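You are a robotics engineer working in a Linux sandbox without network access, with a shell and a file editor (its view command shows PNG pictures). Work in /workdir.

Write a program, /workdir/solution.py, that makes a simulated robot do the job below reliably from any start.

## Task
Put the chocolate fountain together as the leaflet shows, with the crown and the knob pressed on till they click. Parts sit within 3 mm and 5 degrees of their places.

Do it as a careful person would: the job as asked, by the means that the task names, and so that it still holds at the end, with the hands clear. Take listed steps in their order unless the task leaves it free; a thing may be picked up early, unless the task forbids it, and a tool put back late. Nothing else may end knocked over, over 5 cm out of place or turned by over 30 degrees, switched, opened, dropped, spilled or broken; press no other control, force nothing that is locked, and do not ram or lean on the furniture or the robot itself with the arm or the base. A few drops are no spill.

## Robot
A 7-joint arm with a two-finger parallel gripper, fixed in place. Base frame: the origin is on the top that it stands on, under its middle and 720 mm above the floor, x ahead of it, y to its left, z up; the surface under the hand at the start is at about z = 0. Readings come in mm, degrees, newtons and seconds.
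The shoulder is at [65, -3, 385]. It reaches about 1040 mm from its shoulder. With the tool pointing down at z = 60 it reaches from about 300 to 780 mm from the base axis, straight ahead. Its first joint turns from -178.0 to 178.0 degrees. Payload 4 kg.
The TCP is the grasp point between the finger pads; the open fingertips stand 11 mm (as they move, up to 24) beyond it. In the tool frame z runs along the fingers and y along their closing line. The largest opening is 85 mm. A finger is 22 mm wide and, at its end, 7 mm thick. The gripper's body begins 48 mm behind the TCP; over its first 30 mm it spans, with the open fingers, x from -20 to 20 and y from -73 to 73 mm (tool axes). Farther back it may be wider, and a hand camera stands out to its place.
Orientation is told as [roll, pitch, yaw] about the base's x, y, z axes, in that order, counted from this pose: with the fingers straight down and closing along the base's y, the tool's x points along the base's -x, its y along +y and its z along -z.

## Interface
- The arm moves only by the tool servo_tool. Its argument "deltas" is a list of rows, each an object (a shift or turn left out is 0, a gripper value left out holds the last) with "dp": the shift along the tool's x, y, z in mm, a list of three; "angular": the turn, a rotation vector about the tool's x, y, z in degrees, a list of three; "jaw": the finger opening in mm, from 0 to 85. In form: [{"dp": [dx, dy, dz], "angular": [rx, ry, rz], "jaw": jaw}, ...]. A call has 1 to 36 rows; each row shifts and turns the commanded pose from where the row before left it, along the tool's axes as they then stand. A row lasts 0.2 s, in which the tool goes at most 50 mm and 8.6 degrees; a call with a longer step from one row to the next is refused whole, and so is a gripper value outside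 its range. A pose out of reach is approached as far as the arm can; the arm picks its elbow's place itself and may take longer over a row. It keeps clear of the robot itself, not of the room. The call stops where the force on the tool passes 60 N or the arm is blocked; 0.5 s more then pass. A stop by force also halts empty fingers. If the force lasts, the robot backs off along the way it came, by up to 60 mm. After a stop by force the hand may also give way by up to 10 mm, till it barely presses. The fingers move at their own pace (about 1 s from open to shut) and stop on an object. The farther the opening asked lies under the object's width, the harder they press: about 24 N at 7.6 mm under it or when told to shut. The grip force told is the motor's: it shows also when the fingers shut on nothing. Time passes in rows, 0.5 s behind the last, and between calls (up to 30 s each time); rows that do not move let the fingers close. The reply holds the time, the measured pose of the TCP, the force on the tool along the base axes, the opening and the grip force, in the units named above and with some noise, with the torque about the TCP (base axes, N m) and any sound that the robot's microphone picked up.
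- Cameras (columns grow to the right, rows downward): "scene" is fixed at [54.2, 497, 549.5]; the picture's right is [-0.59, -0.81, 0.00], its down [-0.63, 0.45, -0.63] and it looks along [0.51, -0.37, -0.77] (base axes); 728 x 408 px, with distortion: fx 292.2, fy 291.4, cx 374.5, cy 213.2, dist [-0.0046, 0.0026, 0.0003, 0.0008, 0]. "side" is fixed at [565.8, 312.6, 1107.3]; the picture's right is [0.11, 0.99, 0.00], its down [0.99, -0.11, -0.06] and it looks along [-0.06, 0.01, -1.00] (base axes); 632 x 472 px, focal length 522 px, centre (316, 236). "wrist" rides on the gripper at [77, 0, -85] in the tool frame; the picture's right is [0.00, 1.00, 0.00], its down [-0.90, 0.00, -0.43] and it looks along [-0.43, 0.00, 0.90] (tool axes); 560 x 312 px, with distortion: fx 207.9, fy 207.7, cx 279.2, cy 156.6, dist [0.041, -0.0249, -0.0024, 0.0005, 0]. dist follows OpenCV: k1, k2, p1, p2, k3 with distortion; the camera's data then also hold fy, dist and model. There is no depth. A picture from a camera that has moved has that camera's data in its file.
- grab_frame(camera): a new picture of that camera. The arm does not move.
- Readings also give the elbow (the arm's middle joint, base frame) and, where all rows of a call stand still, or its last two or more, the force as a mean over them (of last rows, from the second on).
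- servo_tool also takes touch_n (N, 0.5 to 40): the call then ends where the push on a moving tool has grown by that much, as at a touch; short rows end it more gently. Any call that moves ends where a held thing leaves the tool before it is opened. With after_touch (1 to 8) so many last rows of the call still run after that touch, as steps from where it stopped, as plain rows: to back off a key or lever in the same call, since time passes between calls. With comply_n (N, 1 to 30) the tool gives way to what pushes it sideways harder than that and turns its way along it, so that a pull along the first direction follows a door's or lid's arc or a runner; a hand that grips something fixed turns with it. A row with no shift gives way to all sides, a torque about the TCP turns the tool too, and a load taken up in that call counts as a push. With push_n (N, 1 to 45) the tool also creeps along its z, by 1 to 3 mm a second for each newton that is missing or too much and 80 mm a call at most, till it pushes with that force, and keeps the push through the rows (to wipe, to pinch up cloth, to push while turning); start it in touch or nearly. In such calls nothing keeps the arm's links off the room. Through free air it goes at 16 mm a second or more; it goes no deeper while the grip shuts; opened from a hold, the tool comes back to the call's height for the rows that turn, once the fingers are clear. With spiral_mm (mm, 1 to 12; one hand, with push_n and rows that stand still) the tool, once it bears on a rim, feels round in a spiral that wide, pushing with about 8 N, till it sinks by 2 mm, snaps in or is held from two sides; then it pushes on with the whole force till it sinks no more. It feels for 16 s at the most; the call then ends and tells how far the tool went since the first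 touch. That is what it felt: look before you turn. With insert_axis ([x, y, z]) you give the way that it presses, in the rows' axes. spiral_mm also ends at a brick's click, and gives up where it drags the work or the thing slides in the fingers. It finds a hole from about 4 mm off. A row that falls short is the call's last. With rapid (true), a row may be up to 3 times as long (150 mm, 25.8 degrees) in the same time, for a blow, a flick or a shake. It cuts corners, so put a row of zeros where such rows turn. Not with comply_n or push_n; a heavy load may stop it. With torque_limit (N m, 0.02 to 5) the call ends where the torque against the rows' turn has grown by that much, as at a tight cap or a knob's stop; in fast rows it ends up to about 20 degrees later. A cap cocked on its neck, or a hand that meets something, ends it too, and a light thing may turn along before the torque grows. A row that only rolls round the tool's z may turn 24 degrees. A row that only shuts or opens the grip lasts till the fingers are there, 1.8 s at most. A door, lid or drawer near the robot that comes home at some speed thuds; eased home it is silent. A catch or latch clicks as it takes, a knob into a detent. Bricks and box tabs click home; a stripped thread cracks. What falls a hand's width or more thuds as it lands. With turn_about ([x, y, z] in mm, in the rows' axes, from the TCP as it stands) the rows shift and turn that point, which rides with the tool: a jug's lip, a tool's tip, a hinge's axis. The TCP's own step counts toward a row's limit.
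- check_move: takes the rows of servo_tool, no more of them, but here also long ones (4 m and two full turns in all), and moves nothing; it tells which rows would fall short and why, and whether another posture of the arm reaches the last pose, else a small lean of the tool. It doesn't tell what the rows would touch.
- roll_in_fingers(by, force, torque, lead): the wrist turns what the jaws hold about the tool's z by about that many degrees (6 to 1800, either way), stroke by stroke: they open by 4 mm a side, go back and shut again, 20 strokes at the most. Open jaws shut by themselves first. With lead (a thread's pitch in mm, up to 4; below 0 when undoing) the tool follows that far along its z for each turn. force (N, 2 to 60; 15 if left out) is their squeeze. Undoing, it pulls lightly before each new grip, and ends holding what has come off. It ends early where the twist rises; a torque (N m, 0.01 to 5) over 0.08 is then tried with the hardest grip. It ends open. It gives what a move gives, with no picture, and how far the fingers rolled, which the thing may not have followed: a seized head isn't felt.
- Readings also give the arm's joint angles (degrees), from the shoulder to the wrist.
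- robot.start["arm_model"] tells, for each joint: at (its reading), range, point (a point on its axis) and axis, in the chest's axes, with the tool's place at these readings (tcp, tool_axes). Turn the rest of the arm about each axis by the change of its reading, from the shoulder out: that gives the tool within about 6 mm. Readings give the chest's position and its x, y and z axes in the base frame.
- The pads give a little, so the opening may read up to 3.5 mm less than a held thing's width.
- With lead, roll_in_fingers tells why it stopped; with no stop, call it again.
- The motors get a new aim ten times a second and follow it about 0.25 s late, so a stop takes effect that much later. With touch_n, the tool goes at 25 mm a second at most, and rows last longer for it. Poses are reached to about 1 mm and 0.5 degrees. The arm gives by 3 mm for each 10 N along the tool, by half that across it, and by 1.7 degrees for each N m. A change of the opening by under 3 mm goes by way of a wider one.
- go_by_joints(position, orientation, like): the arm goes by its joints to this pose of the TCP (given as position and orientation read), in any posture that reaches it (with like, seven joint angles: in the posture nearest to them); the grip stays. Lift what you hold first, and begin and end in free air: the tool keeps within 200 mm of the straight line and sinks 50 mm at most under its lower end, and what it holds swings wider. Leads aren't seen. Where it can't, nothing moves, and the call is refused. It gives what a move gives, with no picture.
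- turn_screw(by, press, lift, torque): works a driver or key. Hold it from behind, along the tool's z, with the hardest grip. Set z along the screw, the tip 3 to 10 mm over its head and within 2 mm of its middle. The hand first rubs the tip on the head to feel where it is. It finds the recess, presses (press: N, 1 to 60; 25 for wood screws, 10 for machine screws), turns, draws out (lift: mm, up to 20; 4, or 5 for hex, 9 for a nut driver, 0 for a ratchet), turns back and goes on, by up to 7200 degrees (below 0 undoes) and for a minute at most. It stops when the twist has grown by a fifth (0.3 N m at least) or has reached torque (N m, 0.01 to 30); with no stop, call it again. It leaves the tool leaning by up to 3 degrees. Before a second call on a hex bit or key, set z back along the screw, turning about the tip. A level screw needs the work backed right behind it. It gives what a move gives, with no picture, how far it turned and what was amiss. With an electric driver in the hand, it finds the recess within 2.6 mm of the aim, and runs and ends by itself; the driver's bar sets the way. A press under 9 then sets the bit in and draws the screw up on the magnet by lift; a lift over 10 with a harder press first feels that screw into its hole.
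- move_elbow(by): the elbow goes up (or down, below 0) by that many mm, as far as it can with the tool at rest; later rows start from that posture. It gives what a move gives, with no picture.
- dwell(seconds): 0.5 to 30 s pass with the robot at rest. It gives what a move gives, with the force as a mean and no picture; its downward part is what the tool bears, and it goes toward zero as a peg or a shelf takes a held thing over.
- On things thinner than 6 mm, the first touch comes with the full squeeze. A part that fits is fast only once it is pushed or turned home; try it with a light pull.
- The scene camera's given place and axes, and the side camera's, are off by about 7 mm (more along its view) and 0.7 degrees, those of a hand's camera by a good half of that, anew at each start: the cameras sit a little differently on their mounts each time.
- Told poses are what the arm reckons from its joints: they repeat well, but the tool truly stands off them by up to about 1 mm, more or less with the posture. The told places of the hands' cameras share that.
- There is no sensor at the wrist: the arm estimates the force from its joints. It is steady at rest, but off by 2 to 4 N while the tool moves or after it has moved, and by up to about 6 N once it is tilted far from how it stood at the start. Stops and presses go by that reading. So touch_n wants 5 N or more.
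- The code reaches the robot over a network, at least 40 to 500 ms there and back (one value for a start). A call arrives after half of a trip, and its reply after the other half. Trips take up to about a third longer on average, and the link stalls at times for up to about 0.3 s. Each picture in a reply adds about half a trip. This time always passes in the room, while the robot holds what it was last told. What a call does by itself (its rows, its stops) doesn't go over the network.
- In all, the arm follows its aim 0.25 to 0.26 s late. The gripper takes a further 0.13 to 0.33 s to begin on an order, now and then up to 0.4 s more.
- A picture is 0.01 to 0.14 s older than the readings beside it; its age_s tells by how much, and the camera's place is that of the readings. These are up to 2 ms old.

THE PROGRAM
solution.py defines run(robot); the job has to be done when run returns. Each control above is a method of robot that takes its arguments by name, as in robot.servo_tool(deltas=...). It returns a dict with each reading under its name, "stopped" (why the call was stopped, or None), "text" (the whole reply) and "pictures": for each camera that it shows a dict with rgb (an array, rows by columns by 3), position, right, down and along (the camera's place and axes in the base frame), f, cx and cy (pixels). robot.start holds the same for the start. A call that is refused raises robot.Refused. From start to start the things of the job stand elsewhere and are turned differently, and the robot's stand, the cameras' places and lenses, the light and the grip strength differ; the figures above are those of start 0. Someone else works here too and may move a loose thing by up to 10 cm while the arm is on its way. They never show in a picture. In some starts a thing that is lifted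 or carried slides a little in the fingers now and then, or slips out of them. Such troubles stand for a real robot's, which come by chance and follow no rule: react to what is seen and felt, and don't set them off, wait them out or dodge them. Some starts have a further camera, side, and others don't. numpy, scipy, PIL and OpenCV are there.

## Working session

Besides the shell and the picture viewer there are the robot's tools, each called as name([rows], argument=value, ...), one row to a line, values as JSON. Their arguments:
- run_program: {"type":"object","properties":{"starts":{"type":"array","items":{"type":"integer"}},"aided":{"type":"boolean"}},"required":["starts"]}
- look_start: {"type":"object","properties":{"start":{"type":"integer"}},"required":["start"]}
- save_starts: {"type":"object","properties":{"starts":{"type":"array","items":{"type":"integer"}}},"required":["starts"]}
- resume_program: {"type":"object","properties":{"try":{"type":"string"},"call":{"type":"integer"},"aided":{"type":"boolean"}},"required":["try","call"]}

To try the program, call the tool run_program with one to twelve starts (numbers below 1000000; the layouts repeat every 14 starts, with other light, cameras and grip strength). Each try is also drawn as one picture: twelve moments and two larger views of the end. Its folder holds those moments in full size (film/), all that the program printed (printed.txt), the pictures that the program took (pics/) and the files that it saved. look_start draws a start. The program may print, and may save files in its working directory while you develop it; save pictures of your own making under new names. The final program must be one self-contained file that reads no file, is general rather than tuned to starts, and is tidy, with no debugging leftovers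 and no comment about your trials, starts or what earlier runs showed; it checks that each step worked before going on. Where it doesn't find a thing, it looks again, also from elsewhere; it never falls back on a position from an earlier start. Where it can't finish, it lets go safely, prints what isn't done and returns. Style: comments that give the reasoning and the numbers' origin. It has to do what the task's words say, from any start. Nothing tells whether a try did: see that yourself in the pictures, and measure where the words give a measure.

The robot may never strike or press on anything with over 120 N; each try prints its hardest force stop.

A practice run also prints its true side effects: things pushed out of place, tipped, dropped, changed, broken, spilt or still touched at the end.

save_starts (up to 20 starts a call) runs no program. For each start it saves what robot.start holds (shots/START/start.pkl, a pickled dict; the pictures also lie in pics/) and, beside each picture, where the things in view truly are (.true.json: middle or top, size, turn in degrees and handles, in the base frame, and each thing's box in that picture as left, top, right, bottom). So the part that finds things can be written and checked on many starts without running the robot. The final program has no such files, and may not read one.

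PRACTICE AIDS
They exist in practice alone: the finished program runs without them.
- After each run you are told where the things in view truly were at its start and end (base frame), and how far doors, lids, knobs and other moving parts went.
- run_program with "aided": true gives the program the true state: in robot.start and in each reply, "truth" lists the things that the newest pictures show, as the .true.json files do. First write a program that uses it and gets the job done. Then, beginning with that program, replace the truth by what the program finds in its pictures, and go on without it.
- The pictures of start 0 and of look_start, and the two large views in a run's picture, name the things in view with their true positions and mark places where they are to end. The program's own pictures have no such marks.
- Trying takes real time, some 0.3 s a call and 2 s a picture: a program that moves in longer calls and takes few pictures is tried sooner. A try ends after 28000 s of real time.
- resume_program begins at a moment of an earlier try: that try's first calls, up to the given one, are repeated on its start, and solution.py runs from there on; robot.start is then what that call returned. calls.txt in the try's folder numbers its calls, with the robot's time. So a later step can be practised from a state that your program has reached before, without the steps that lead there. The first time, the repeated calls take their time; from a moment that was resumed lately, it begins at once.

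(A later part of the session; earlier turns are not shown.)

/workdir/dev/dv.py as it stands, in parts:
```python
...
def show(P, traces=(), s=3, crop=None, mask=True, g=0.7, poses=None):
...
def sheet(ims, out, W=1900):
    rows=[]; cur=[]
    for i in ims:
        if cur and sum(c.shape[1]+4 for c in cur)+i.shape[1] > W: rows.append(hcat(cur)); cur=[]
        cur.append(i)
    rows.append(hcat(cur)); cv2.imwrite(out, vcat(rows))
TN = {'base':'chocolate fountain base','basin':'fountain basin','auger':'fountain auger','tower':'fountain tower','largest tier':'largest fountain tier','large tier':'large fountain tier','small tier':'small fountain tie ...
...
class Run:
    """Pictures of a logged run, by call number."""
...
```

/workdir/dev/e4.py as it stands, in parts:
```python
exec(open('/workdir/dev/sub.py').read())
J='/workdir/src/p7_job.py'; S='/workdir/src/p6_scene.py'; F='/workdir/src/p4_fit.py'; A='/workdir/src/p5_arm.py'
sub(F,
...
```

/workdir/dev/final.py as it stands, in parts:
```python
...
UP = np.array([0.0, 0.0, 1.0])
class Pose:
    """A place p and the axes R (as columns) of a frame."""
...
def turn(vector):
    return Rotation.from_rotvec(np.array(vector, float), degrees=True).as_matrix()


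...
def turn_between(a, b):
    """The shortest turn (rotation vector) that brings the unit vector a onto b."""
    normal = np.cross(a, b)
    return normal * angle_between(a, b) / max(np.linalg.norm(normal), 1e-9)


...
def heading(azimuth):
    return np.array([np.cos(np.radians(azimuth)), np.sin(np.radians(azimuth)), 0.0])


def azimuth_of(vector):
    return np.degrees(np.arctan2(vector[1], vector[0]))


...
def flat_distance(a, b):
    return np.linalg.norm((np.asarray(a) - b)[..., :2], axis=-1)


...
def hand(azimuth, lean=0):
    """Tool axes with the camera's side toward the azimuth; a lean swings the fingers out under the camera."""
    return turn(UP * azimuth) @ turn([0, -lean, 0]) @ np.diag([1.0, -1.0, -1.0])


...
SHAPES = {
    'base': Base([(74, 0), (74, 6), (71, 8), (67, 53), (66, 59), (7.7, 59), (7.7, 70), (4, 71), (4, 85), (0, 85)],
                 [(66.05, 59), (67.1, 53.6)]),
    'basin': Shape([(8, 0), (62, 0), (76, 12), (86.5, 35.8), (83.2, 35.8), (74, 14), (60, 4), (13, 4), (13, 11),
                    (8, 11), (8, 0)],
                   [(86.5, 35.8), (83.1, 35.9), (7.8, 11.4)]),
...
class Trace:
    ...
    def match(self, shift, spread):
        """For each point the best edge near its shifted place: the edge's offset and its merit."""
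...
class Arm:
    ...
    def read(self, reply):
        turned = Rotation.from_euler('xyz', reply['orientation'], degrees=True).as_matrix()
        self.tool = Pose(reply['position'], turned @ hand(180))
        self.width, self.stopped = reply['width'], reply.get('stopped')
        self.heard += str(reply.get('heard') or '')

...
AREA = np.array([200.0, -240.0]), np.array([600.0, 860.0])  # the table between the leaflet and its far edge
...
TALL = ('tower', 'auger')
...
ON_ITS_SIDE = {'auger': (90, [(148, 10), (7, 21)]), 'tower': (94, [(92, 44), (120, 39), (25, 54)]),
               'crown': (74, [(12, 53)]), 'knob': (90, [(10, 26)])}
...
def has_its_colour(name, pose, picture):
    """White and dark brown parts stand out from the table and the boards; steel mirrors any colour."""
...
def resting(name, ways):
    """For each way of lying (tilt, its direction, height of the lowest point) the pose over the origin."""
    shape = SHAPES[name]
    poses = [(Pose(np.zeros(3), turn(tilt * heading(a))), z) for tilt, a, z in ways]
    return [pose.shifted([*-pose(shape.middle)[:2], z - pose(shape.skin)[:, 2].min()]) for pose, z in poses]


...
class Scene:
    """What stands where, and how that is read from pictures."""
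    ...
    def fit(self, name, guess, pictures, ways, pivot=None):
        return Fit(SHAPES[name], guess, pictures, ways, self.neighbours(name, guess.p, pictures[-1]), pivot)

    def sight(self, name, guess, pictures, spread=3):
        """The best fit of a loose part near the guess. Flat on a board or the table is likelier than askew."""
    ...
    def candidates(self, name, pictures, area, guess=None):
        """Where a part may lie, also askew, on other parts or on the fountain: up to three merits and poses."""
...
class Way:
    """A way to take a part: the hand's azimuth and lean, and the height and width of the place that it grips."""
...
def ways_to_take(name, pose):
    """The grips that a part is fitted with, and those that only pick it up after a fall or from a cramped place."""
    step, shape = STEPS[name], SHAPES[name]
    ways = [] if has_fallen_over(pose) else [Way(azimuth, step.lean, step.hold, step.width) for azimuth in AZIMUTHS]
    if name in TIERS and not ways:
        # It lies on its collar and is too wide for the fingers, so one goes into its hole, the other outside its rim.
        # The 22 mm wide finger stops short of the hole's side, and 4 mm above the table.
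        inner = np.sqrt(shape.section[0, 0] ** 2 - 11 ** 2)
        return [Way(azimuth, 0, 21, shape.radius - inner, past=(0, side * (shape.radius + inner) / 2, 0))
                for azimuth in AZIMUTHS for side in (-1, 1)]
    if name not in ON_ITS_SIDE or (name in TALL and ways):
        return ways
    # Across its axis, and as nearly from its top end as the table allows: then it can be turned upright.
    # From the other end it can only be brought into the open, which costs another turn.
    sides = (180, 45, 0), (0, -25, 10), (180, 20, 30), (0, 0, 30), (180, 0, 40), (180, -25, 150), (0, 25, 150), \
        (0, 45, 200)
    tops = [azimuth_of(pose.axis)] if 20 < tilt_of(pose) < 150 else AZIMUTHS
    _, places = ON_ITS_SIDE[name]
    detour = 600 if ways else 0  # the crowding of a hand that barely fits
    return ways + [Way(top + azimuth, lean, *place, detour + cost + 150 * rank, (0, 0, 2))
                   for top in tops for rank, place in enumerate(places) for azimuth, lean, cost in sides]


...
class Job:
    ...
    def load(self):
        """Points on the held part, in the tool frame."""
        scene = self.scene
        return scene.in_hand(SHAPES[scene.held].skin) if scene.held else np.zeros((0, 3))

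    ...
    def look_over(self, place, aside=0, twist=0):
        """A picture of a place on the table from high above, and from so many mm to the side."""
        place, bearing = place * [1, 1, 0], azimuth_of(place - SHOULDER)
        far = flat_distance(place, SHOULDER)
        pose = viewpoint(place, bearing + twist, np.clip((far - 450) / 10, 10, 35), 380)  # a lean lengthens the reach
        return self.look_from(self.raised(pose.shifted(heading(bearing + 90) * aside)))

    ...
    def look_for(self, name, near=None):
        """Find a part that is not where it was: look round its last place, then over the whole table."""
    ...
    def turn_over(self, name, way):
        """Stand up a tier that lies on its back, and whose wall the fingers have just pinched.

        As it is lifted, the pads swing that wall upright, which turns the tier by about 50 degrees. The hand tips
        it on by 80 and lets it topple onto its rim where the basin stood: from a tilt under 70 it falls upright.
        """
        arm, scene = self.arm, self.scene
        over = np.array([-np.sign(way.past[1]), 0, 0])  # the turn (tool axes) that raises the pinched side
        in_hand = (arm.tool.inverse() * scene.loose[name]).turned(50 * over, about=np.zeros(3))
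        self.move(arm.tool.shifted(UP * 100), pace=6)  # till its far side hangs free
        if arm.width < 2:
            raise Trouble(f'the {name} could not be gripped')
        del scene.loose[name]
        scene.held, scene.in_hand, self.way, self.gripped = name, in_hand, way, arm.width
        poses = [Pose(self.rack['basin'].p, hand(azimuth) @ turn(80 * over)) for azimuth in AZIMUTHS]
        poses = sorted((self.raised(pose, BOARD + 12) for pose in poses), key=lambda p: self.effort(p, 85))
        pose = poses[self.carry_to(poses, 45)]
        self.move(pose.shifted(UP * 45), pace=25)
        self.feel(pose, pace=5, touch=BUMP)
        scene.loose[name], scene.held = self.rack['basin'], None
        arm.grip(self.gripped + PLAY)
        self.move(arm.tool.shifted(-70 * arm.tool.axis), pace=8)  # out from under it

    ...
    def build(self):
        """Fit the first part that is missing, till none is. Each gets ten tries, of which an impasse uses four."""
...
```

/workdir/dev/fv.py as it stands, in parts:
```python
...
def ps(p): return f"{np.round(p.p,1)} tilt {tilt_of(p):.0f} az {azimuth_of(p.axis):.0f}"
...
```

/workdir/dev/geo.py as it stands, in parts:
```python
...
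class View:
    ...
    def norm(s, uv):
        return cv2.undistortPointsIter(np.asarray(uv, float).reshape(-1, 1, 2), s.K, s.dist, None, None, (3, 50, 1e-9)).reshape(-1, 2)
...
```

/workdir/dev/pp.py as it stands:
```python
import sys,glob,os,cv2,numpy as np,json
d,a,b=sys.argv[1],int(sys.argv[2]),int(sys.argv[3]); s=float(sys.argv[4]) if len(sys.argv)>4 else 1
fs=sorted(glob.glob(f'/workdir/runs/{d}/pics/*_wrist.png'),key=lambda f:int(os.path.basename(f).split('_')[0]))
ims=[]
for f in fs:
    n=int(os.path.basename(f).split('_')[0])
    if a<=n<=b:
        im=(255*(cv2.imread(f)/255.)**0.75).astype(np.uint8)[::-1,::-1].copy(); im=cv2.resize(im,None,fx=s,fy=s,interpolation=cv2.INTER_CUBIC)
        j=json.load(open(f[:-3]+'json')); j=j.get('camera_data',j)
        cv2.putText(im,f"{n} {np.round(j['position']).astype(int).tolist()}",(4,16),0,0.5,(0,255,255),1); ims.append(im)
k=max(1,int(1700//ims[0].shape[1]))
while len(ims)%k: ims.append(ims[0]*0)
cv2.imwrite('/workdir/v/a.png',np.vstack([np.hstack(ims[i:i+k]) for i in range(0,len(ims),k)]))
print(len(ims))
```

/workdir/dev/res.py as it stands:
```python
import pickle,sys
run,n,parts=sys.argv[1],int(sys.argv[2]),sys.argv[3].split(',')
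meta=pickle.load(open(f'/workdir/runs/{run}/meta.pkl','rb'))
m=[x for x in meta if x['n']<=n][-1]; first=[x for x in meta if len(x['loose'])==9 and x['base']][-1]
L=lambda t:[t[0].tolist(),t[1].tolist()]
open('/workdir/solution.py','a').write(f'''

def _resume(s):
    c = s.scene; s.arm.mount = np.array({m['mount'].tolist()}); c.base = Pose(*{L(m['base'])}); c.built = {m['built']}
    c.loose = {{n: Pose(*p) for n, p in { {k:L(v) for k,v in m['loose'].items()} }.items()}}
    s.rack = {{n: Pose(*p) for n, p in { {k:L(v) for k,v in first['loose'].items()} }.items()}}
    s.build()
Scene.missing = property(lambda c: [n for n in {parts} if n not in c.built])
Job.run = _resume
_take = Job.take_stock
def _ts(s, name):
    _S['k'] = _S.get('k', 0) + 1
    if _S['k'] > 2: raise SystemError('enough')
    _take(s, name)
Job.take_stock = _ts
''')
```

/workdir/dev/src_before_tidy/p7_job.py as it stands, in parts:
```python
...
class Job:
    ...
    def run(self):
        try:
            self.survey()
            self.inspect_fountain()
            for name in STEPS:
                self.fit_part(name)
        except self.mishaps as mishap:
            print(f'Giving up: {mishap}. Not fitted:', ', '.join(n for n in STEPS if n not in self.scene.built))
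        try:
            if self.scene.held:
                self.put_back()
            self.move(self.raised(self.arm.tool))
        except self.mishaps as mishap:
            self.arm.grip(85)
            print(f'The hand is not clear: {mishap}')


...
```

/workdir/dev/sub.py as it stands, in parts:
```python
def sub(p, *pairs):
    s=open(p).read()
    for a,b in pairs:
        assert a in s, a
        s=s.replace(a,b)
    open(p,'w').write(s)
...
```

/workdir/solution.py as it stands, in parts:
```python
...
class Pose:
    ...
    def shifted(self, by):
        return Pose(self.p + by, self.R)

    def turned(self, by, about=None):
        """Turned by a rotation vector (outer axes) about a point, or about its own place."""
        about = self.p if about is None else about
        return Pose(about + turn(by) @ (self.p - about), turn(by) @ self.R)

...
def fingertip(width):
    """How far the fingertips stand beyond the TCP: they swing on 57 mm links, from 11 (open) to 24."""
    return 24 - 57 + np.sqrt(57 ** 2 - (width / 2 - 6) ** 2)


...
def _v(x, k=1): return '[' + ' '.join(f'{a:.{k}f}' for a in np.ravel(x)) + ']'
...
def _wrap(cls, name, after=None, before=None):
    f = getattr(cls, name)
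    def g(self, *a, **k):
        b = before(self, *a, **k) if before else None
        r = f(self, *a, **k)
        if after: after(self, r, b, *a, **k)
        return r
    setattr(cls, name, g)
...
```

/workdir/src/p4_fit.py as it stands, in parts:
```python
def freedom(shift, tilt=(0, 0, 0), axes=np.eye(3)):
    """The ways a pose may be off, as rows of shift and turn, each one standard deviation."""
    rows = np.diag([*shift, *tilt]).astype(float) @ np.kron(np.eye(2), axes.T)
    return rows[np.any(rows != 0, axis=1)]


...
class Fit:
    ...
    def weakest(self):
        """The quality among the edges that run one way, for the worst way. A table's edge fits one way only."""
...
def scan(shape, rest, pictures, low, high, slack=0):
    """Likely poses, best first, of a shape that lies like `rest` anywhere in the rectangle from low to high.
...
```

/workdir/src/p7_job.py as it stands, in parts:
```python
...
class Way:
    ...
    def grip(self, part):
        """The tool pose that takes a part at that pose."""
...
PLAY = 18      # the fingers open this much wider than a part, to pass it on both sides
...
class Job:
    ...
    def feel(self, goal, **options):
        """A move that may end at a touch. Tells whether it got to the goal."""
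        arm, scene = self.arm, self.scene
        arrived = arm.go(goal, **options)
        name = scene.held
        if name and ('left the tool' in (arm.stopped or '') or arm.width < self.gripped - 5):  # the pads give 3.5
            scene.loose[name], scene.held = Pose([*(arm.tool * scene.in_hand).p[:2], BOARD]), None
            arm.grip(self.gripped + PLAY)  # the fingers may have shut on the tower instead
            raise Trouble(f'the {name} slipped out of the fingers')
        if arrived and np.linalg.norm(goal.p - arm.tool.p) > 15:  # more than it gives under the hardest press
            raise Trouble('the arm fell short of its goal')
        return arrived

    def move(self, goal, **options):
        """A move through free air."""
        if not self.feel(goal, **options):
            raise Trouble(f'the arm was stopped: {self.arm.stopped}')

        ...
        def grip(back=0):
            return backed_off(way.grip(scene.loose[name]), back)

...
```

View /workdir/runs/031_start117/film.png

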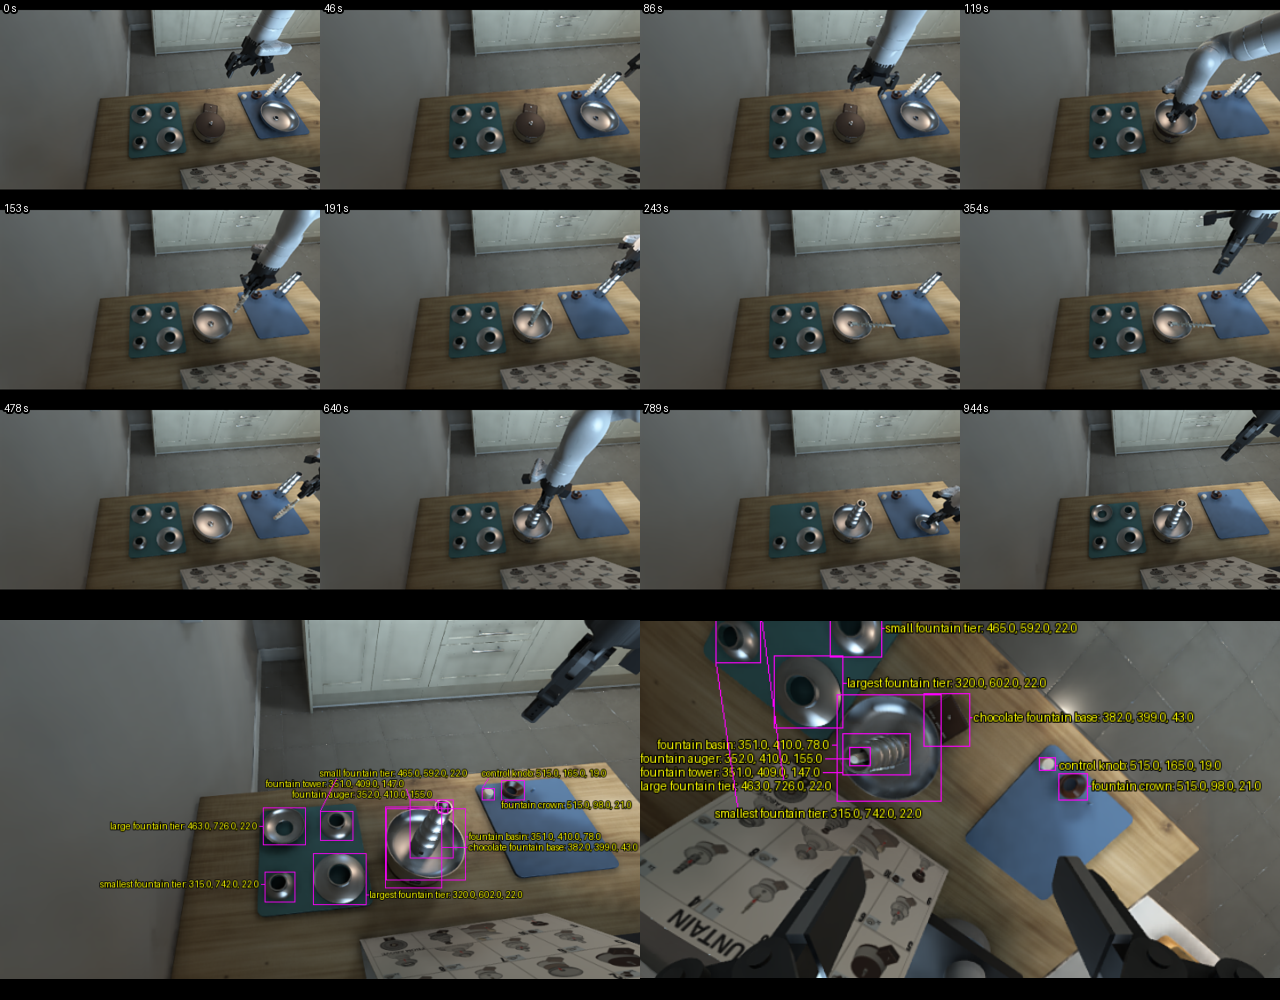

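```bash
cd /workdir; cat > dev/e5.py <<'E'
exec(open('/workdir/dev/sub.py').read())
J='/workdir/src/p7_job.py'
sub(J,
("""        # The 22 mm wide finger stops short of the hole's side, and 4 mm above the table.
""","""        # The 22 mm wide finger stops short of the hole's side, and 4 mm above the table. A lean adds reach.
"""),
("""        return [Way(azimuth, 0, 21, shape.radius - inner, past=(0, side * (shape.radius + inner) / 2, 0))
                for azimuth in AZIMUTHS for side in (-1, 1)]
""","""        return [Way(azimuth, lean, 21 - lean / 7, shape.radius - inner, lean, (0, side * (shape.radius + inner) / 2, 0))
                for azimuth in AZIMUTHS for lean in (0, 25) for side in (-1, 1)]
"""),
("""        over = np.array([-np.sign(way.past[1]), 0, 0])  # the turn (tool axes) that raises the pinched side
""","""        over = np.cross(arm.tool.R @ way.past, UP) @ arm.tool.R  # the turn (tool axes) that raises the pinched side
        over /= np.linalg.norm(over)
"""),
("hand(azimuth) @ turn(80 * over)","hand(azimuth, way.lean) @ turn(80 * over)"))
sub('/workdir/dev/res.py',("len(x['loose'])==9 and x['base']][-1]","len(x['loose'])==9 and x['base']][0]"),("> 2: raise","> 1: raise"),
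("    s.build()\n","    s.look_for('large tier', np.array([327., 32, 0])); s.build()\n"),
("    _take(s, name)\n","    s.look_over(s.rack['basin'].p); raise SystemError('enough')\n"))
E
python3 dev/e5.py; bash dev/build.sh; python3 dev/res.py 030_start117 324 "large tier"; python3 - <<'E'
exec(open('/workdir/dev/final.py').read())
R=hand(30); past=(0,20,0); o=np.cross(R@past,UP)@R; print(o/np.linalg.norm(o))
E
```

```text
1601 dev/final.py
[-1.00000000e+00  7.97104268e-19  0.00000000e+00]
```

resume_program(try="030_start117", call=324, aided=true)

```text
start 117: the program ran to its end; ended at 804 s after 36 calls; force stops 0; side effects: none; picture: runs/032_start117/film.png
truly, at the start (base frame, mm): chocolate fountain base middle [382.0, 399.0, 43.0], turned 70.0 degrees; fountain basin middle [370.0, 55.0, 27.0], turned 90.0 degrees; fountain auger middle [515.0, 33.0, 92.0], turned 90.0 degrees; fountain tower middle [515.0, -38.0, 92.0], turned 90.0 degrees; largest fountain tier middle [320.0, 602.0, 22.0], turned 90.0 degrees; large fountain tier middle [465.0, 730.0, 22.0], turned 90.0 degrees; small fountain tier middle [465.0, 592.0, 22.0], turned 90.0 degrees; smallest fountain tier middle [315.0, 742.0, 22.0], turned 90.0 degrees; fountain crown middle [515.0, 98.0, 21.0], turned 90.0 degrees; control knob middle [515.0, 165.0, 19.0], turned 90.0 degrees; blue drying board middle [415.0, 55.0, 12.0], turned 90.0 degrees; leaflet middle [90.0, 364.0, 133.0], turned 91.0 degrees; teal drying board middle [390.0, 662.0, 5.0], turned 90.0 degrees
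truly, at the end (base frame, mm): chocolate fountain base middle [382.0, 399.0, 43.0], turned 70.0 degrees; fountain basin middle [351.0, 410.0, 78.0], turned 109.0 degrees; fountain auger middle [352.0, 410.0, 155.0], turned 65.0 degrees; fountain tower middle [351.0, 409.0, 147.0], turned 151.0 degrees; largest fountain tier middle [320.0, 602.0, 22.0], turned 90.0 degrees; large fountain tier middle [388.0, -7.0, 22.0], turned 5.0 degrees; small fountain tier middle [465.0, 592.0, 22.0], turned 90.0 degrees; smallest fountain tier middle [315.0, 742.0, 22.0], turned 90.0 degrees; fountain crown middle [515.0, 98.0, 21.0], turned 90.0 degrees; control knob middle [515.0, 165.0, 19.0], turned 90.0 degrees; blue drying board middle [415.0, 55.0, 12.0], turned 90.0 degrees
look_for large tier 0
Fitting the large tier: the large tier had to be turned over first.
 in run
    try: _run(_Rob(robot))
         ~~~~^^^^^^^^^^^^^
  File "solution.py", line 1601, in run
    Job(robot).run()
    ~~~~~~~~~~~~~~^^
  File "solution.py", line 1687, in _resume
    s.look_for('large tier', np.array([327., 32, 0])); s.build()
                                                       ~~~~~~~^^
  File "solution.py", line 1567, in build
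    self.take_stock(name)
    ~~~~~~~~~~~~~~~^^^^^^
  File "solution.py", line 1694, in _ts
    s.look_over(s.rack['basin'].p); raise SystemError('enough')
                                    ^^^^^^^^^^^^^^^^^^^^^^^^^^^
SystemError: enough

 | calls 36 sim 804
```

```bash
cd /workdir; cut -c1-200 runs/032_start117/log.txt | grep -A12 "grip 0"; python3 - <<'E'
import pickle
m=pickle.load(open('/workdir/runs/032_start117/meta.pkl','rb'))[-1]
print([t for t in m['truth'] if t['name']=='large fountain tier'])
E
```

```text
  #25 grip 0 w31.2 g41.2 moved[-0.3 0.7 1.7] F[-3 -0 2]
  #26 t783 step[0.0 0.0 100.0] {'pace': 6} p[333.7 -3.0 135.8] err[-0.2 -0.1 -0.7] [-0.4 -0.2 -0.1] F[-4 -0 -2] w11.2  
  #28 t786 step[0.0 0.0 187.4] {'pace': 18} p[333.9 -3.1 323.6] err[0.2 -0.1 0.4] [0.0 0.0 0.0] F[-3 1 -2] w11.2  [18 1 19 123 -0 56 12]
  #29 t789 step[36.2 57.7 -4.7] {'pace': 18, 'jaw': None} p[370.4 54.3 318.2] err[0.3 -0.3 -0.7] [-0.0 -0.1 -0.1] F[-5 -6 0] w11.2  
  #30 t792 step[-0.3 0.3 -187.3] {'pace': 25} p[369.9 54.8 130.0] err[-0.2 0.2 -0.9] [-0.1 -0.0 -0.1] F[-5 -5 -0] w11.2  [48 82 26 73 10 100 -60]
  #31 t794 step[0.2 -0.2 -44.1] {'pace': 5, 'touch': 10} p[370.0 55.0 86.9] err[-0.1 0.4 1.0] [-0.0 -0.1 -0.1] F[-6 -6 -0] w11.2  
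  #32 grip 29.2 w29.2 g0.3 moved[0.0 0.0 0.0] F[-6 -6 -0]
  #33 t798 step[34.4 59.8 12.2] {'pace': 8} p[403.8 114.6 98.9] err[-0.6 -0.2 -0.2] [0.0 0.0 0.0] F[-5 -7 -0] w29.2  
TROUBLE the large tier had to be turned over first
  #34 t800 step[0.0 0.0 219.9] {'pace': 48} p[403.9 115.5 318.8] err[0.1 0.9 -0.0] [0.2 -0.1 -0.0] F[-7 -5 -1] w29.2  [60 74 56 66 5 118 -31]
      HEARD thud
  #35 t804 step[5.9 -53.9 -40.8] {'pace': 48, 'jaw': 85} p[410.5 61.4 278.1] err[0.7 -0.2 0.1] [0.0 -0.1 -0.3] F[-3 0 1] w85.2  
  #36 LOOK
[{'name': 'large fountain tier', 'centre': [388.0, -7.0, 22.0], 'size': [106.0, 106.0, 25.0], 'yaw': 5.0, 'tilt': 180, 'foot_top_z': [9.0, 34.0]}]
```

```bash
cd /workdir; python3 - <<'E'
exec(open('/workdir/dev/sub.py').read())
J='/workdir/src/p7_job.py'
sub(J,("""        arm.grip(self.gripped + PLAY)
        self.move(arm.tool.shifted(-70 * arm.tool.axis), pace=8)""","""        arm.grip(85)
        self.move(arm.tool.shifted(-80 * arm.tool.axis), pace=8)"""))
E
cat > dev/peek.py <<'E'

def _peek(s):
    r = s.robot.grab_frame(camera='wrist'); print(_S['n'], _v(s.tool.p), s.width, [(t['centre'], t['tilt'], t['foot_top_z']) for t in r['truth'] if t['name'] == 'large fountain tier'])
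_wrap(Arm, 'grip', lambda s, r, b, o: _peek(s), lambda s, o: _peek(s))
_wrap(Job, 'turn_over', lambda s, r, b, *a: _peek(s.arm))
_wrap(Job, 'carry_to', None, lambda s, *a: _peek(s.arm))
E
bash dev/build.sh; python3 dev/res.py 030_start117 324 "large tier"; cat dev/peek.py >> solution.py
```

```text
1601 dev/final.py
```

resume_program(try="030_start117", call=324, aided=true)

```text
start 117: the program ran to its end; ended at 803 s after 40 calls; force stops 0; side effects: cf tier1 is still touched; picture: runs/033_start117/film.png
truly, at the start (base frame, mm): chocolate fountain base middle [382.0, 399.0, 43.0], turned 70.0 degrees; fountain basin middle [370.0, 55.0, 27.0], turned 90.0 degrees; fountain auger middle [515.0, 33.0, 92.0], turned 90.0 degrees; fountain tower middle [515.0, -38.0, 92.0], turned 90.0 degrees; largest fountain tier middle [320.0, 602.0, 22.0], turned 90.0 degrees; large fountain tier middle [465.0, 730.0, 22.0], turned 90.0 degrees; small fountain tier middle [465.0, 592.0, 22.0], turned 90.0 degrees; smallest fountain tier middle [315.0, 742.0, 22.0], turned 90.0 degrees; fountain crown middle [515.0, 98.0, 21.0], turned 90.0 degrees; control knob middle [515.0, 165.0, 19.0], turned 90.0 degrees; blue drying board middle [415.0, 55.0, 12.0], turned 90.0 degrees; leaflet middle [90.0, 364.0, 133.0], turned 91.0 degrees; teal drying board middle [390.0, 662.0, 5.0], turned 90.0 degrees
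truly, at the end (base frame, mm): chocolate fountain base middle [382.0, 399.0, 43.0], turned 70.0 degrees; fountain basin middle [351.0, 410.0, 78.0], turned 109.0 degrees; fountain auger middle [352.0, 410.0, 155.0], turned 65.0 degrees; fountain tower middle [351.0, 409.0, 147.0], turned 151.0 degrees; largest fountain tier middle [320.0, 602.0, 22.0], turned 90.0 degrees; large fountain tier middle [411.0, 124.0, 215.0], turned -25.0 degrees; small fountain tier middle [465.0, 592.0, 22.0], turned 90.0 degrees; smallest fountain tier middle [315.0, 742.0, 22.0], turned 90.0 degrees; fountain crown middle [515.0, 98.0, 21.0], turned 90.0 degrees; control knob middle [515.0, 165.0, 19.0], turned 90.0 degrees; blue drying board middle [415.0, 55.0, 12.0], turned 90.0 degrees; leaflet middle [90.0, 364.0, 133.0], turned 91.0 degrees
look_for large tier 0
25 [333.3 -3.3 35.5] 52.4 [([327.0, 32.0, 22.0], 180, [9.0, 34.0])]
27 [332.8 -3.2 36.6] 31.2 [([327.0, 32.0, 22.0], 178, [8.0, 36.0])]
29 [333.7 -4.2 136.6] 11.2 [([330.0, 15.0, 105.0], 128, [46.0, 164.0])]
35 [370.3 54.5 85.7] 11.2 [([356.0, 30.0, 61.0], 48, [5.0, 118.0])]
37 [370.3 54.6 85.6] 85.2 [([364.0, 43.0, 40.0], 23, [4.0, 77.0])]
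39 [409.5 122.2 99.5] 85.2 [([407.0, 110.0, 47.0], 32, [2.0, 91.0])]
Fitting the large tier: the large tier had to be turned over first.
Fitting the large tier: the arm fell short of its goal.
  File "solution.py", line 1678, in run
    try: _run(_Rob(robot))
         ~~~~^^^^^^^^^^^^^
  File "solution.py", line 1601, in run
    Job(robot).run()
    ~~~~~~~~~~~~~~^^
  File "solution.py", line 1687, in _resume
    s.look_for('large tier', np.array([327., 32, 0])); s.build()
                                                       ~~~~~~~^^
  File "solution.py", line 1567, in build
    self.take_stock(name)
    ~~~~~~~~~~~~~~~^^^^^^
  File "solution.py", line 1693, in _ts
    if _S['k'] > 1: raise SystemError('enough')
                    ^^^^^^^^^^^^^^^^^^^^^^^^^^^
SystemError: enough

 | calls 40 sim 803
```

```bash
cd /workdir; d=$(ls -d runs/*_start117 | tail -1); cut -c1-200 $d/log.txt | grep -A18 "grip 0" | grep -E "HEARD|grip|step"; ls $d/pics | grep wrist.png | tail -8 | tr '\n' ' '; python3 dev/pp.py $(basename $d) 24 60 1
```

```text
  #26 grip 0 w31.2 g40.7 moved[-0.5 0.1 1.1] F[-3 -0 3]
  #28 t784 step[0.0 0.0 100.0] {'pace': 6} p[333.7 -4.2 136.6] err[0.9 -1.0 0.0] [-0.5 -0.1 -0.0] F[-3 -1 -2] w11.2  
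  #31 t787 step[0.0 0.0 186.6] {'pace': 18} p[333.3 -4.5 323.5] err[-0.4 -0.3 0.3] [0.0 0.0 0.0] F[-3 -0 -1] w11.2  [18 1 20 122 -0 57 12]
  #32 t790 step[36.8 59.1 -4.7] {'pace': 18, 'jaw': None} p[369.9 55.0 318.4] err[-0.2 0.4 -0.4] [0.2 -0.0 -0.1] F[-3 -5 0] w11.2  
  #33 t792 step[0.2 -0.4 -187.6] {'pace': 25} p[370.2 54.4 130.4] err[0.1 -0.2 -0.4] [0.3 -0.1 -0.1] F[-6 -7 0] w11.2  [48 82 25 73 10 100 -60]
  #34 t795 step[-0.1 0.2 -44.6] {'pace': 5, 'touch': 10} p[370.3 54.5 85.7] err[0.2 -0.1 -0.1] [-0.1 -0.0 -0.1] F[-5 -7 1] w11.2  
  #36 grip 85 w85.2 g0.2 moved[0.0 0.1 -0.1] F[-5 -7 1]
  #38 t800 step[39.5 68.2 13.8] {'pace': 8} p[409.5 122.2 99.5] err[-0.3 -0.6 0.1] [0.0 0.0 0.0] F[-7 -5 0] w85.2  
  #40 t803 step[0.0 0.0 219.4] {'pace': 48} p[410.2 124.0 278.2] err[0.7 1.8 -40.7] [0.0 -0.1 0.9] F[-4 -6 2] w85.2  [59 78 53 62 4 118 -36]
388_wrist.png 391_wrist.png 392_wrist.png 394_wrist.png 396_wrist.png 402_wrist.png 404_wrist.png 406_wrist.png Traceback (most recent call last):
  File "/workdir/dev/pp.py", line 11, in <module>
    k=max(1,int(1700//ims[0].shape[1]))
                      ~~~^^^
IndexError: list index out of range
```

View /workdir/v/a.png

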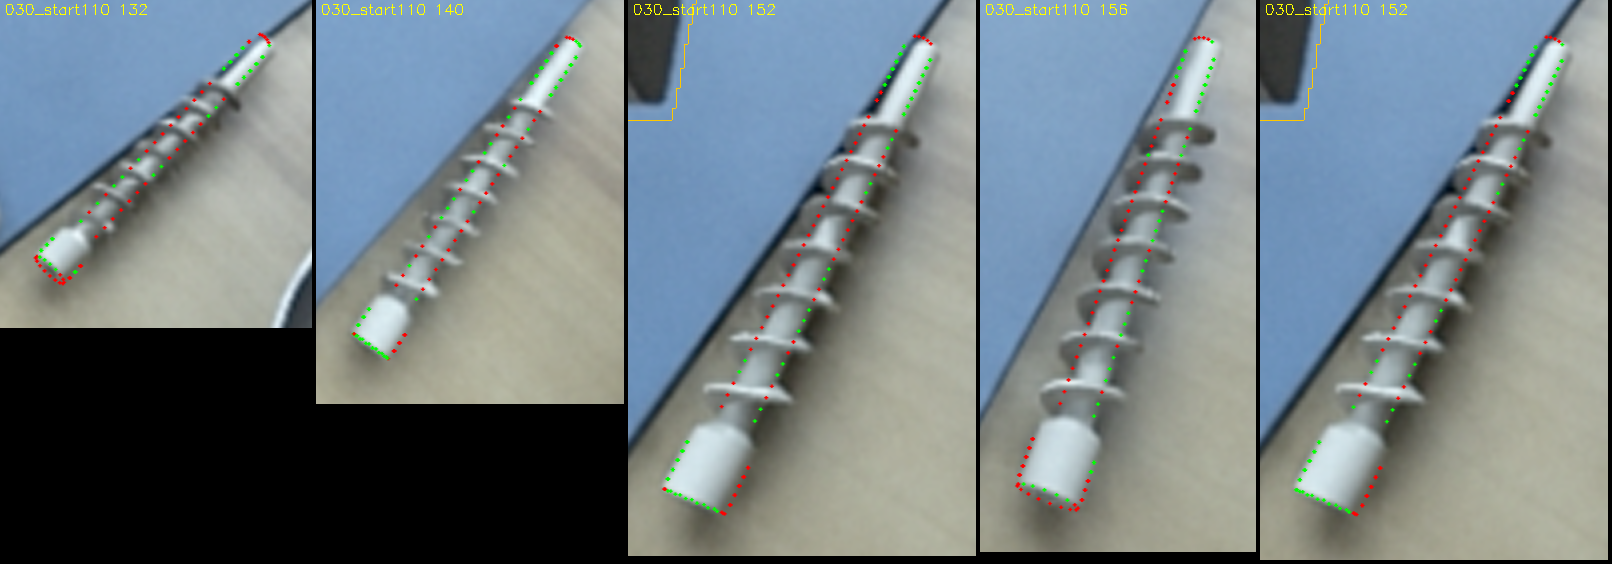

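```bash
cd /workdir; python3 - <<'E'
exec(open('/workdir/dev/sub.py').read())
J='/workdir/src/p7_job.py'
sub(J,("""        self.move(arm.tool.shifted(-80 * arm.tool.axis), pace=8)  # out from under it
""","""        # It now leans on the lower pad, which would drag it along: so that finger is made steep as it draws back.
        tip = arm.tool([0, -np.sign(way.past[1]) * 85 / 2, fingertip(85)])
        self.move(arm.tool.turned(-65 * arm.tool.R @ over, about=tip).shifted(-50 * arm.tool.axis), pace=5)
"""))
E
bash dev/build.sh; python3 dev/res.py 030_start117 324 "large tier"; cat dev/peek.py >> solution.py
```

```text
1603 dev/final.py
```

resume_program(try="030_start117", call=324, aided=true)

```text
start 117: the program ran to its end; ended at 805 s after 42 calls; force stops 0; side effects: none; picture: runs/034_start117/film.png
truly, at the start (base frame, mm): chocolate fountain base middle [382.0, 399.0, 43.0], turned 70.0 degrees; fountain basin middle [370.0, 55.0, 27.0], turned 90.0 degrees; fountain auger middle [515.0, 33.0, 92.0], turned 90.0 degrees; fountain tower middle [515.0, -38.0, 92.0], turned 90.0 degrees; largest fountain tier middle [320.0, 602.0, 22.0], turned 90.0 degrees; large fountain tier middle [465.0, 730.0, 22.0], turned 90.0 degrees; small fountain tier middle [465.0, 592.0, 22.0], turned 90.0 degrees; smallest fountain tier middle [315.0, 742.0, 22.0], turned 90.0 degrees; fountain crown middle [515.0, 98.0, 21.0], turned 90.0 degrees; control knob middle [515.0, 165.0, 19.0], turned 90.0 degrees; blue drying board middle [415.0, 55.0, 12.0], turned 90.0 degrees; leaflet middle [90.0, 364.0, 133.0], turned 91.0 degrees; teal drying board middle [390.0, 662.0, 5.0], turned 90.0 degrees
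truly, at the end (base frame, mm): chocolate fountain base middle [382.0, 399.0, 43.0], turned 70.0 degrees; fountain basin middle [351.0, 410.0, 78.0], turned 109.0 degrees; fountain auger middle [352.0, 410.0, 155.0], turned 65.0 degrees; fountain tower middle [351.0, 409.0, 147.0], turned 151.0 degrees; largest fountain tier middle [320.0, 602.0, 22.0], turned 90.0 degrees; large fountain tier middle [370.0, 51.0, 22.0], turned -45.0 degrees; small fountain tier middle [465.0, 592.0, 22.0], turned 90.0 degrees; smallest fountain tier middle [315.0, 742.0, 22.0], turned 90.0 degrees; fountain crown middle [515.0, 98.0, 21.0], turned 90.0 degrees; control knob middle [515.0, 165.0, 19.0], turned 90.0 degrees; blue drying board middle [415.0, 55.0, 12.0], turned 90.0 degrees
look_for large tier 0
25 [333.1 -4.1 35.6] 52.4 [([327.0, 32.0, 22.0], 180, [9.0, 34.0])]
27 [332.6 -3.8 36.9] 31.2 [([327.0, 31.0, 22.0], 178, [8.0, 37.0])]
29 [333.5 -3.7 136.5] 11.2 [([330.0, 15.0, 104.0], 128, [45.0, 163.0])]
35 [370.6 54.5 86.5] 11.2 [([356.0, 30.0, 62.0], 48, [5.0, 119.0])]
37 [370.6 54.7 86.6] 85.2 [([365.0, 44.0, 41.0], 23, [4.0, 78.0])]
39 [374.6 61.4 72.9] 85.2 [([369.0, 50.0, 42.0], 26, [3.0, 82.0])]
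Fitting the large tier: the large tier had to be turned over first.
 in run
    try: _run(_Rob(robot))
         ~~~~^^^^^^^^^^^^^
  File "solution.py", line 1603, in run
    Job(robot).run()
    ~~~~~~~~~~~~~~^^
  File "solution.py", line 1689, in _resume
    s.look_for('large tier', np.array([327., 32, 0])); s.build()
                                                       ~~~~~~~^^
  File "solution.py", line 1569, in build
    self.take_stock(name)
    ~~~~~~~~~~~~~~~^^^^^^
  File "solution.py", line 1696, in _ts
    s.look_over(s.rack['basin'].p); raise SystemError('enough')
                                    ^^^^^^^^^^^^^^^^^^^^^^^^^^^
SystemError: enough

 | calls 42 sim 805
```

```bash
cd /workdir; d=$(ls -d runs/*_start117 | tail -1); cut -c1-200 $d/log.txt | grep -A18 "grip 0" | grep -E "HEARD|grip|step" | tail -5; cat > dev/t28.py <<'E'
exec(open('/workdir/dev/fv.py').read())
import re
def scene_of(P):
    sc=Scene(); m=P.m; sc.base=Pose(*m['base']); sc.built=list(m['built']); sc.loose={n:Pose(*p) for n,p in m['loose'].items()}; return sc
def test(run,name,after,close=()):
    R=Run(run); ns=[n for n in R.by if n>after][:3]; pics=[R[n] for n in ns]; sc=scene_of(pics[0]); near=sc.loose[name].p; far=220 if name in TALL else 140
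    t=time.time(); c=sc.candidates(name,pics,np.clip([near[:2]-far,near[:2]+far],*AREA),sc.loose[name])
    print(run,name,ns,np.round(near),[(round(m,2),ps(p),np.round(p(SHAPES[name].middle))) for m,p in c],round(time.time()-t),[ (t['centre'],t['tilt']) for t in pics[0].truth.values() if t['name']==TN[name]],flush=True)
    return R,sc,c,pics
if __name__=='__main__':
  if sys.argv[1]=='a':
    R,sc,c,_=test('030_start110','auger',130)
    if c:
        g=c[0][1]; mid=g(SHAPES['auger'].middle)[:2]; print([(round(m,2),ps(p)) for m,p in sc.candidates('auger',[R[152],R[156]],(mid-20,mid+20),g)])
  else:
    R,sc,c,pics=test('030_start114','tower',332)
    sheet([show(p,s=1,mask=False) for p in pics],'v/a.png',1700)
E
python3 dev/t28.py a & python3 dev/t28.py b; wait
```

```text
  #34 t796 step[0.4 0.7 -44.9] {'pace': 5, 'touch': 10} p[370.6 54.5 86.5] err[0.5 -0.1 0.6] [0.1 0.2 -0.4] F[-4 -6 -0] w11.2  
  #36 grip 85 w85.2 g0.2 moved[0.0 0.2 0.1] F[-4 -6 0]
  #38 t801 step[4.1 6.5 -13.6] {'pace': 5} p[374.6 61.4 72.9] err[-0.1 0.2 -0.1] [0.0 0.1 -0.1] F[-4 -2 -0] w85.2  
  #40 t803 step[0.0 0.0 205.1] {'pace': 48} p[374.9 61.9 279.0] err[0.3 0.5 1.0] [0.2 -0.3 0.1] F[-2 -2 1] w85.2  [34 20 19 112 4 61 -49]
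  #41 t805 step[34.9 -0.3 -1.0] {'pace': 48, 'jaw': 85} p[409.2 61.1 277.3] err[-0.6 -0.5 -0.7] [-0.1 0.1 -0.3] F[-3 0 -1] w85.2  
030_start114 tower [334, 336, 338] [366. 159.   8.] [(np.float64(0.27), '[644.9 295.5  38.4] tilt 94 az 164', array([566., 318.,  33.]))] 90 [([354.0, 254.0, 24.0], 95)]
030_start110 auger [132, 134, 136] [411. 397.  71.] [(np.float64(0.39), '[489.1 208.5  19.4] tilt 92 az -171', array([407., 195.,  16.])), (np.float64(0.3), '[491.3 173.5  12. ] tilt 89 az 175', array([409., 181.,  13.])), (np.float64(0.27), '[461.9 552.8 121.8] tilt 107 az -80', array([476., 475.,  98.]))] 93 [([407.0, 198.0, 12.0], 90)]
[(np.float64(0.41), '[489.4 209.6   9.1] tilt 89 az -171'), (np.float64(0.28), '[413.6 393.6  72.6] tilt 18 az 21'), (np.float64(0.24), '[420.9 208.5  31.3] tilt 3 az 17')]
```

View /workdir/v/a.png

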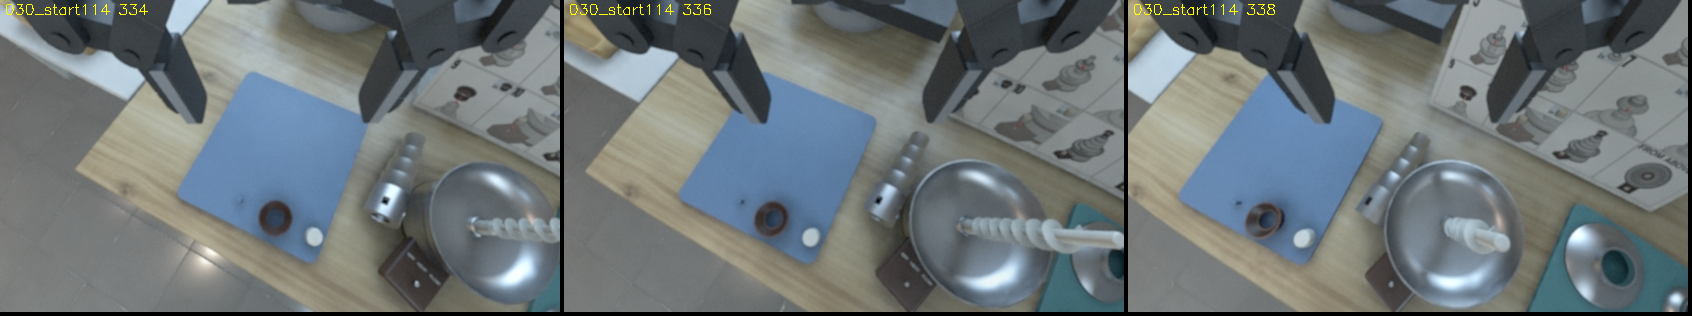

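```bash
cd /workdir; python3 - <<'E'
import pickle
m=pickle.load(open('/workdir/runs/034_start117/meta.pkl','rb'))[-1]
print([t for t in m['truth'] if t['name']=='large fountain tier'])
E
cat > dev/t29.py <<'E'
exec(open('/workdir/dev/t28.py').read().split("if __name__")[0])
R=Run('030_start114'); sc=scene_of(R[334]); sh=SHAPES['tower']; ims=[]
pics=[R[n] for n in (334,336,338)]
best=None
for a in range(168,192,4):
    ax=np.r_[heading(a)[:2]*np.sin(np.radians(94)),np.cos(np.radians(94))]
    g=Pose(np.array([354,254,22])-82*ax,turn(turn_between(UP,ax))); f=sc.sight('tower',g,pics)
    if not best or f.quality>best.quality: best=f
print(best.quality,best.weakest(),ps(best.pose))
for p in pics:
    f=sc.fit('tower',best.pose,[p],freedom((.5,.5,.5))); t=f.traces[0]; o,m=t.match(np.zeros(len(t.uv)),0.8); q=m*np.exp(-.5*(o/.7)**2)
    print(round(f.quality,2),round(f.weakest(),2),[(int(l),int((t.label==l).sum()),round(float(q[t.label==l].mean()),2)) for l in np.unique(t.label)])
    ims.append(show(p,f.traces,s=6,crop='auto'))
    az=azimuth_of(best.pose.axis); a=round(az/4)*4
    r=scan(sh,resting('tower',[(94,a+90,3)])[0],[p],(200,0),(600,400),slack=1); print('   ',[(round(float(s),2),np.round(x(sh.middle))) for s,x in r[:3]])
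    r=scan(sh,resting('tower',[(94,a+90,-0.7)])[0],[p],(200,0),(600,400),slack=1); print('   ',[(round(float(s),2),np.round(x(sh.middle))) for s,x in r[:3]])
sheet(ims,'v/a.png')
E
python3 dev/t29.py
```

```text
[{'name': 'large fountain tier', 'centre': [370.0, 51.0, 22.0], 'size': [106.0, 106.0, 25.0], 'yaw': -45.0, 'tilt': 0, 'foot_top_z': [9.0, 34.0]}]
0.40495928429472716 0.32072561189833176 [435.2 248.9  30. ] tilt 95 az 175
0.39 0.26 [(0, 8, 0.8), (2, 8, 0.28), (3, 10, 0.27), (4, 12, 0.34), (5, 15, 0.37), (6, 29, 0.37), (7, 10, 0.43)]
    [(0.24, array([355., 253.,  28.])), (0.21, array([575., 101.,  28.])), (0.18, array([293., 387.,  28.]))]
    [(0.26, array([353., 255.,  24.])), (0.21, array([575., 101.,  24.])), (0.19, array([547., 163.,  24.]))]
0.42 0.31 [(0, 10, 0.73), (2, 10, 0.38), (3, 12, 0.4), (4, 13, 0.24), (5, 17, 0.33), (6, 32, 0.36), (7, 12, 0.65)]
    [(0.34, array([563., 393.,  28.])), (0.26, array([355., 257.,  28.])), (0.23, array([223., 373.,  28.]))]
    [(0.34, array([563., 395.,  24.])), (0.26, array([353., 257.,  24.])), (0.23, array([223., 373.,  24.]))]
0.42 0.33 [(0, 10, 0.69), (2, 10, 0.26), (3, 10, 0.25), (4, 9, 0.38), (5, 10, 0.32), (6, 18, 0.43), (7, 12, 0.6)]
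    [(0.26, array([577., 367.,  28.])), (0.23, array([569., 331.,  28.])), (0.19, array([355., 259.,  28.]))]
    [(0.26, array([577., 365.,  24.])), (0.23, array([571., 331.,  24.])), (0.2, array([213., 383.,  24.]))]
```

View /workdir/v/a.png

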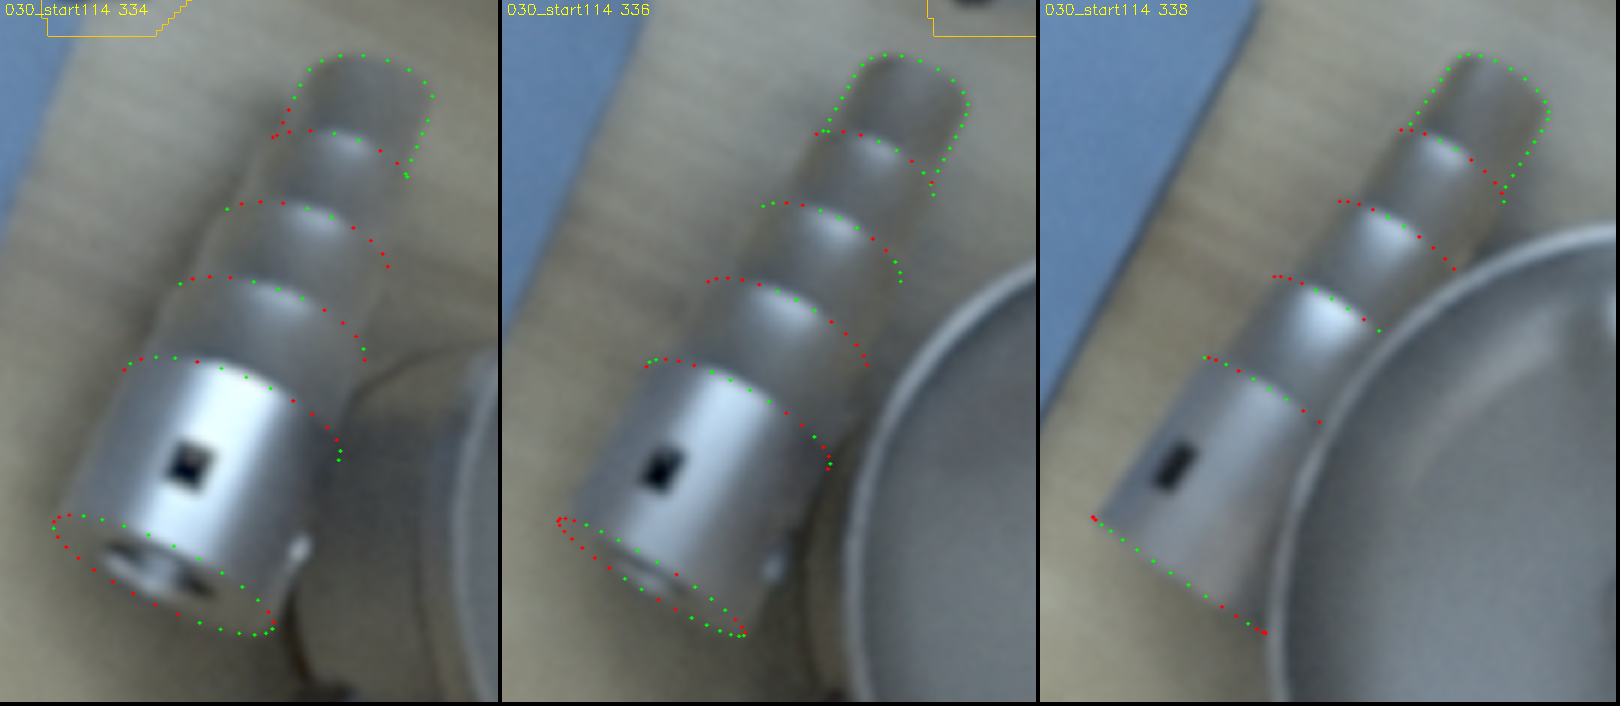

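```bash
cd /workdir; cat > dev/t30.py <<'E'
exec(open('/workdir/dev/t28.py').read().split("if __name__")[0])
def ranks(tag,name,pics,near,true):
    sh=SHAPES[name]; area=np.clip([np.array(near)-220,np.array(near)+220],*AREA); t=time.time()
    for label,ways,groups,slack in (('joint6',[(ON_ITS_SIDE[name][0],a,2) for a in range(0,360,5)],[pics],2),):
        found=[(s,p) for g in groups for r in resting(name,ways) for s,p in scan(sh,r,g,*area,slack=slack)[:3]]
        found.sort(key=lambda f:-f[0]); tried=[]; out=[]
        for s,p in found:
            m=p(sh.middle)
            if sum(flat_distance(m,o)<20 for o in tried)<3 and any(has_its_colour(name,p,q) for q in pics):
                tried.append(m); out.append((round(float(s),2),np.round(m[:2]).astype(int).tolist(),round(azimuth_of(p.axis))))
            if len(tried)>=40: break
        print(tag,label,round(time.time()-t),'true ranks',[k for k,o in enumerate(out) if flat_distance(np.array(o[1]),np.array(true))<12],out[:6],flush=True)
if sys.argv[1]=='a':
    R=Run('030_start114'); ranks('114','tower',[R[n] for n in (334,336,338)],(366,159),(354,254))
    R=Run('030_start110'); ranks('110','auger',[R[n] for n in (132,134,136)],(411,397),(407,198))
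else:
    F=Fin('023_start211')
    for far in ((129,131,133),(159,161,163)): ranks('211','tower',[F(n) for n in far],(470,50),(440,89))
E
python3 dev/t30.py a & python3 dev/t30.py b; wait
```

```text
211 joint6 32 true ranks [7, 8] [(0.33, [519, 149], 180), (0.32, [473, 81], -175), (0.32, [521, 67], -175), (0.31, [521, 47], 180), (0.31, [519, 151], 175), (0.31, [473, 83], -170)]
114 joint6 37 true ranks [7] [(0.35, [555, 334], -10), (0.32, [549, 310], -15), (0.32, [547, 298], -20), (0.31, [555, 340], -5), (0.3, [599, 280], -20), (0.29, [559, 362], -10)]
211 joint6 30 true ranks [9, 14, 39] [(0.31, [469, 97], 180), (0.3, [469, 69], -175), (0.29, [469, 75], -170), (0.28, [469, 57], -170), (0.27, [571, 77], 0), (0.27, [469, 91], -175)]
110 joint6 38 true ranks [0, 1, 2] [(0.47, [409, 192], -175), (0.46, [407, 196], -170), (0.43, [405, 206], -165), (0.42, [239, 178], 15), (0.39, [403, 216], -160), (0.38, [405, 216], 20)]
```

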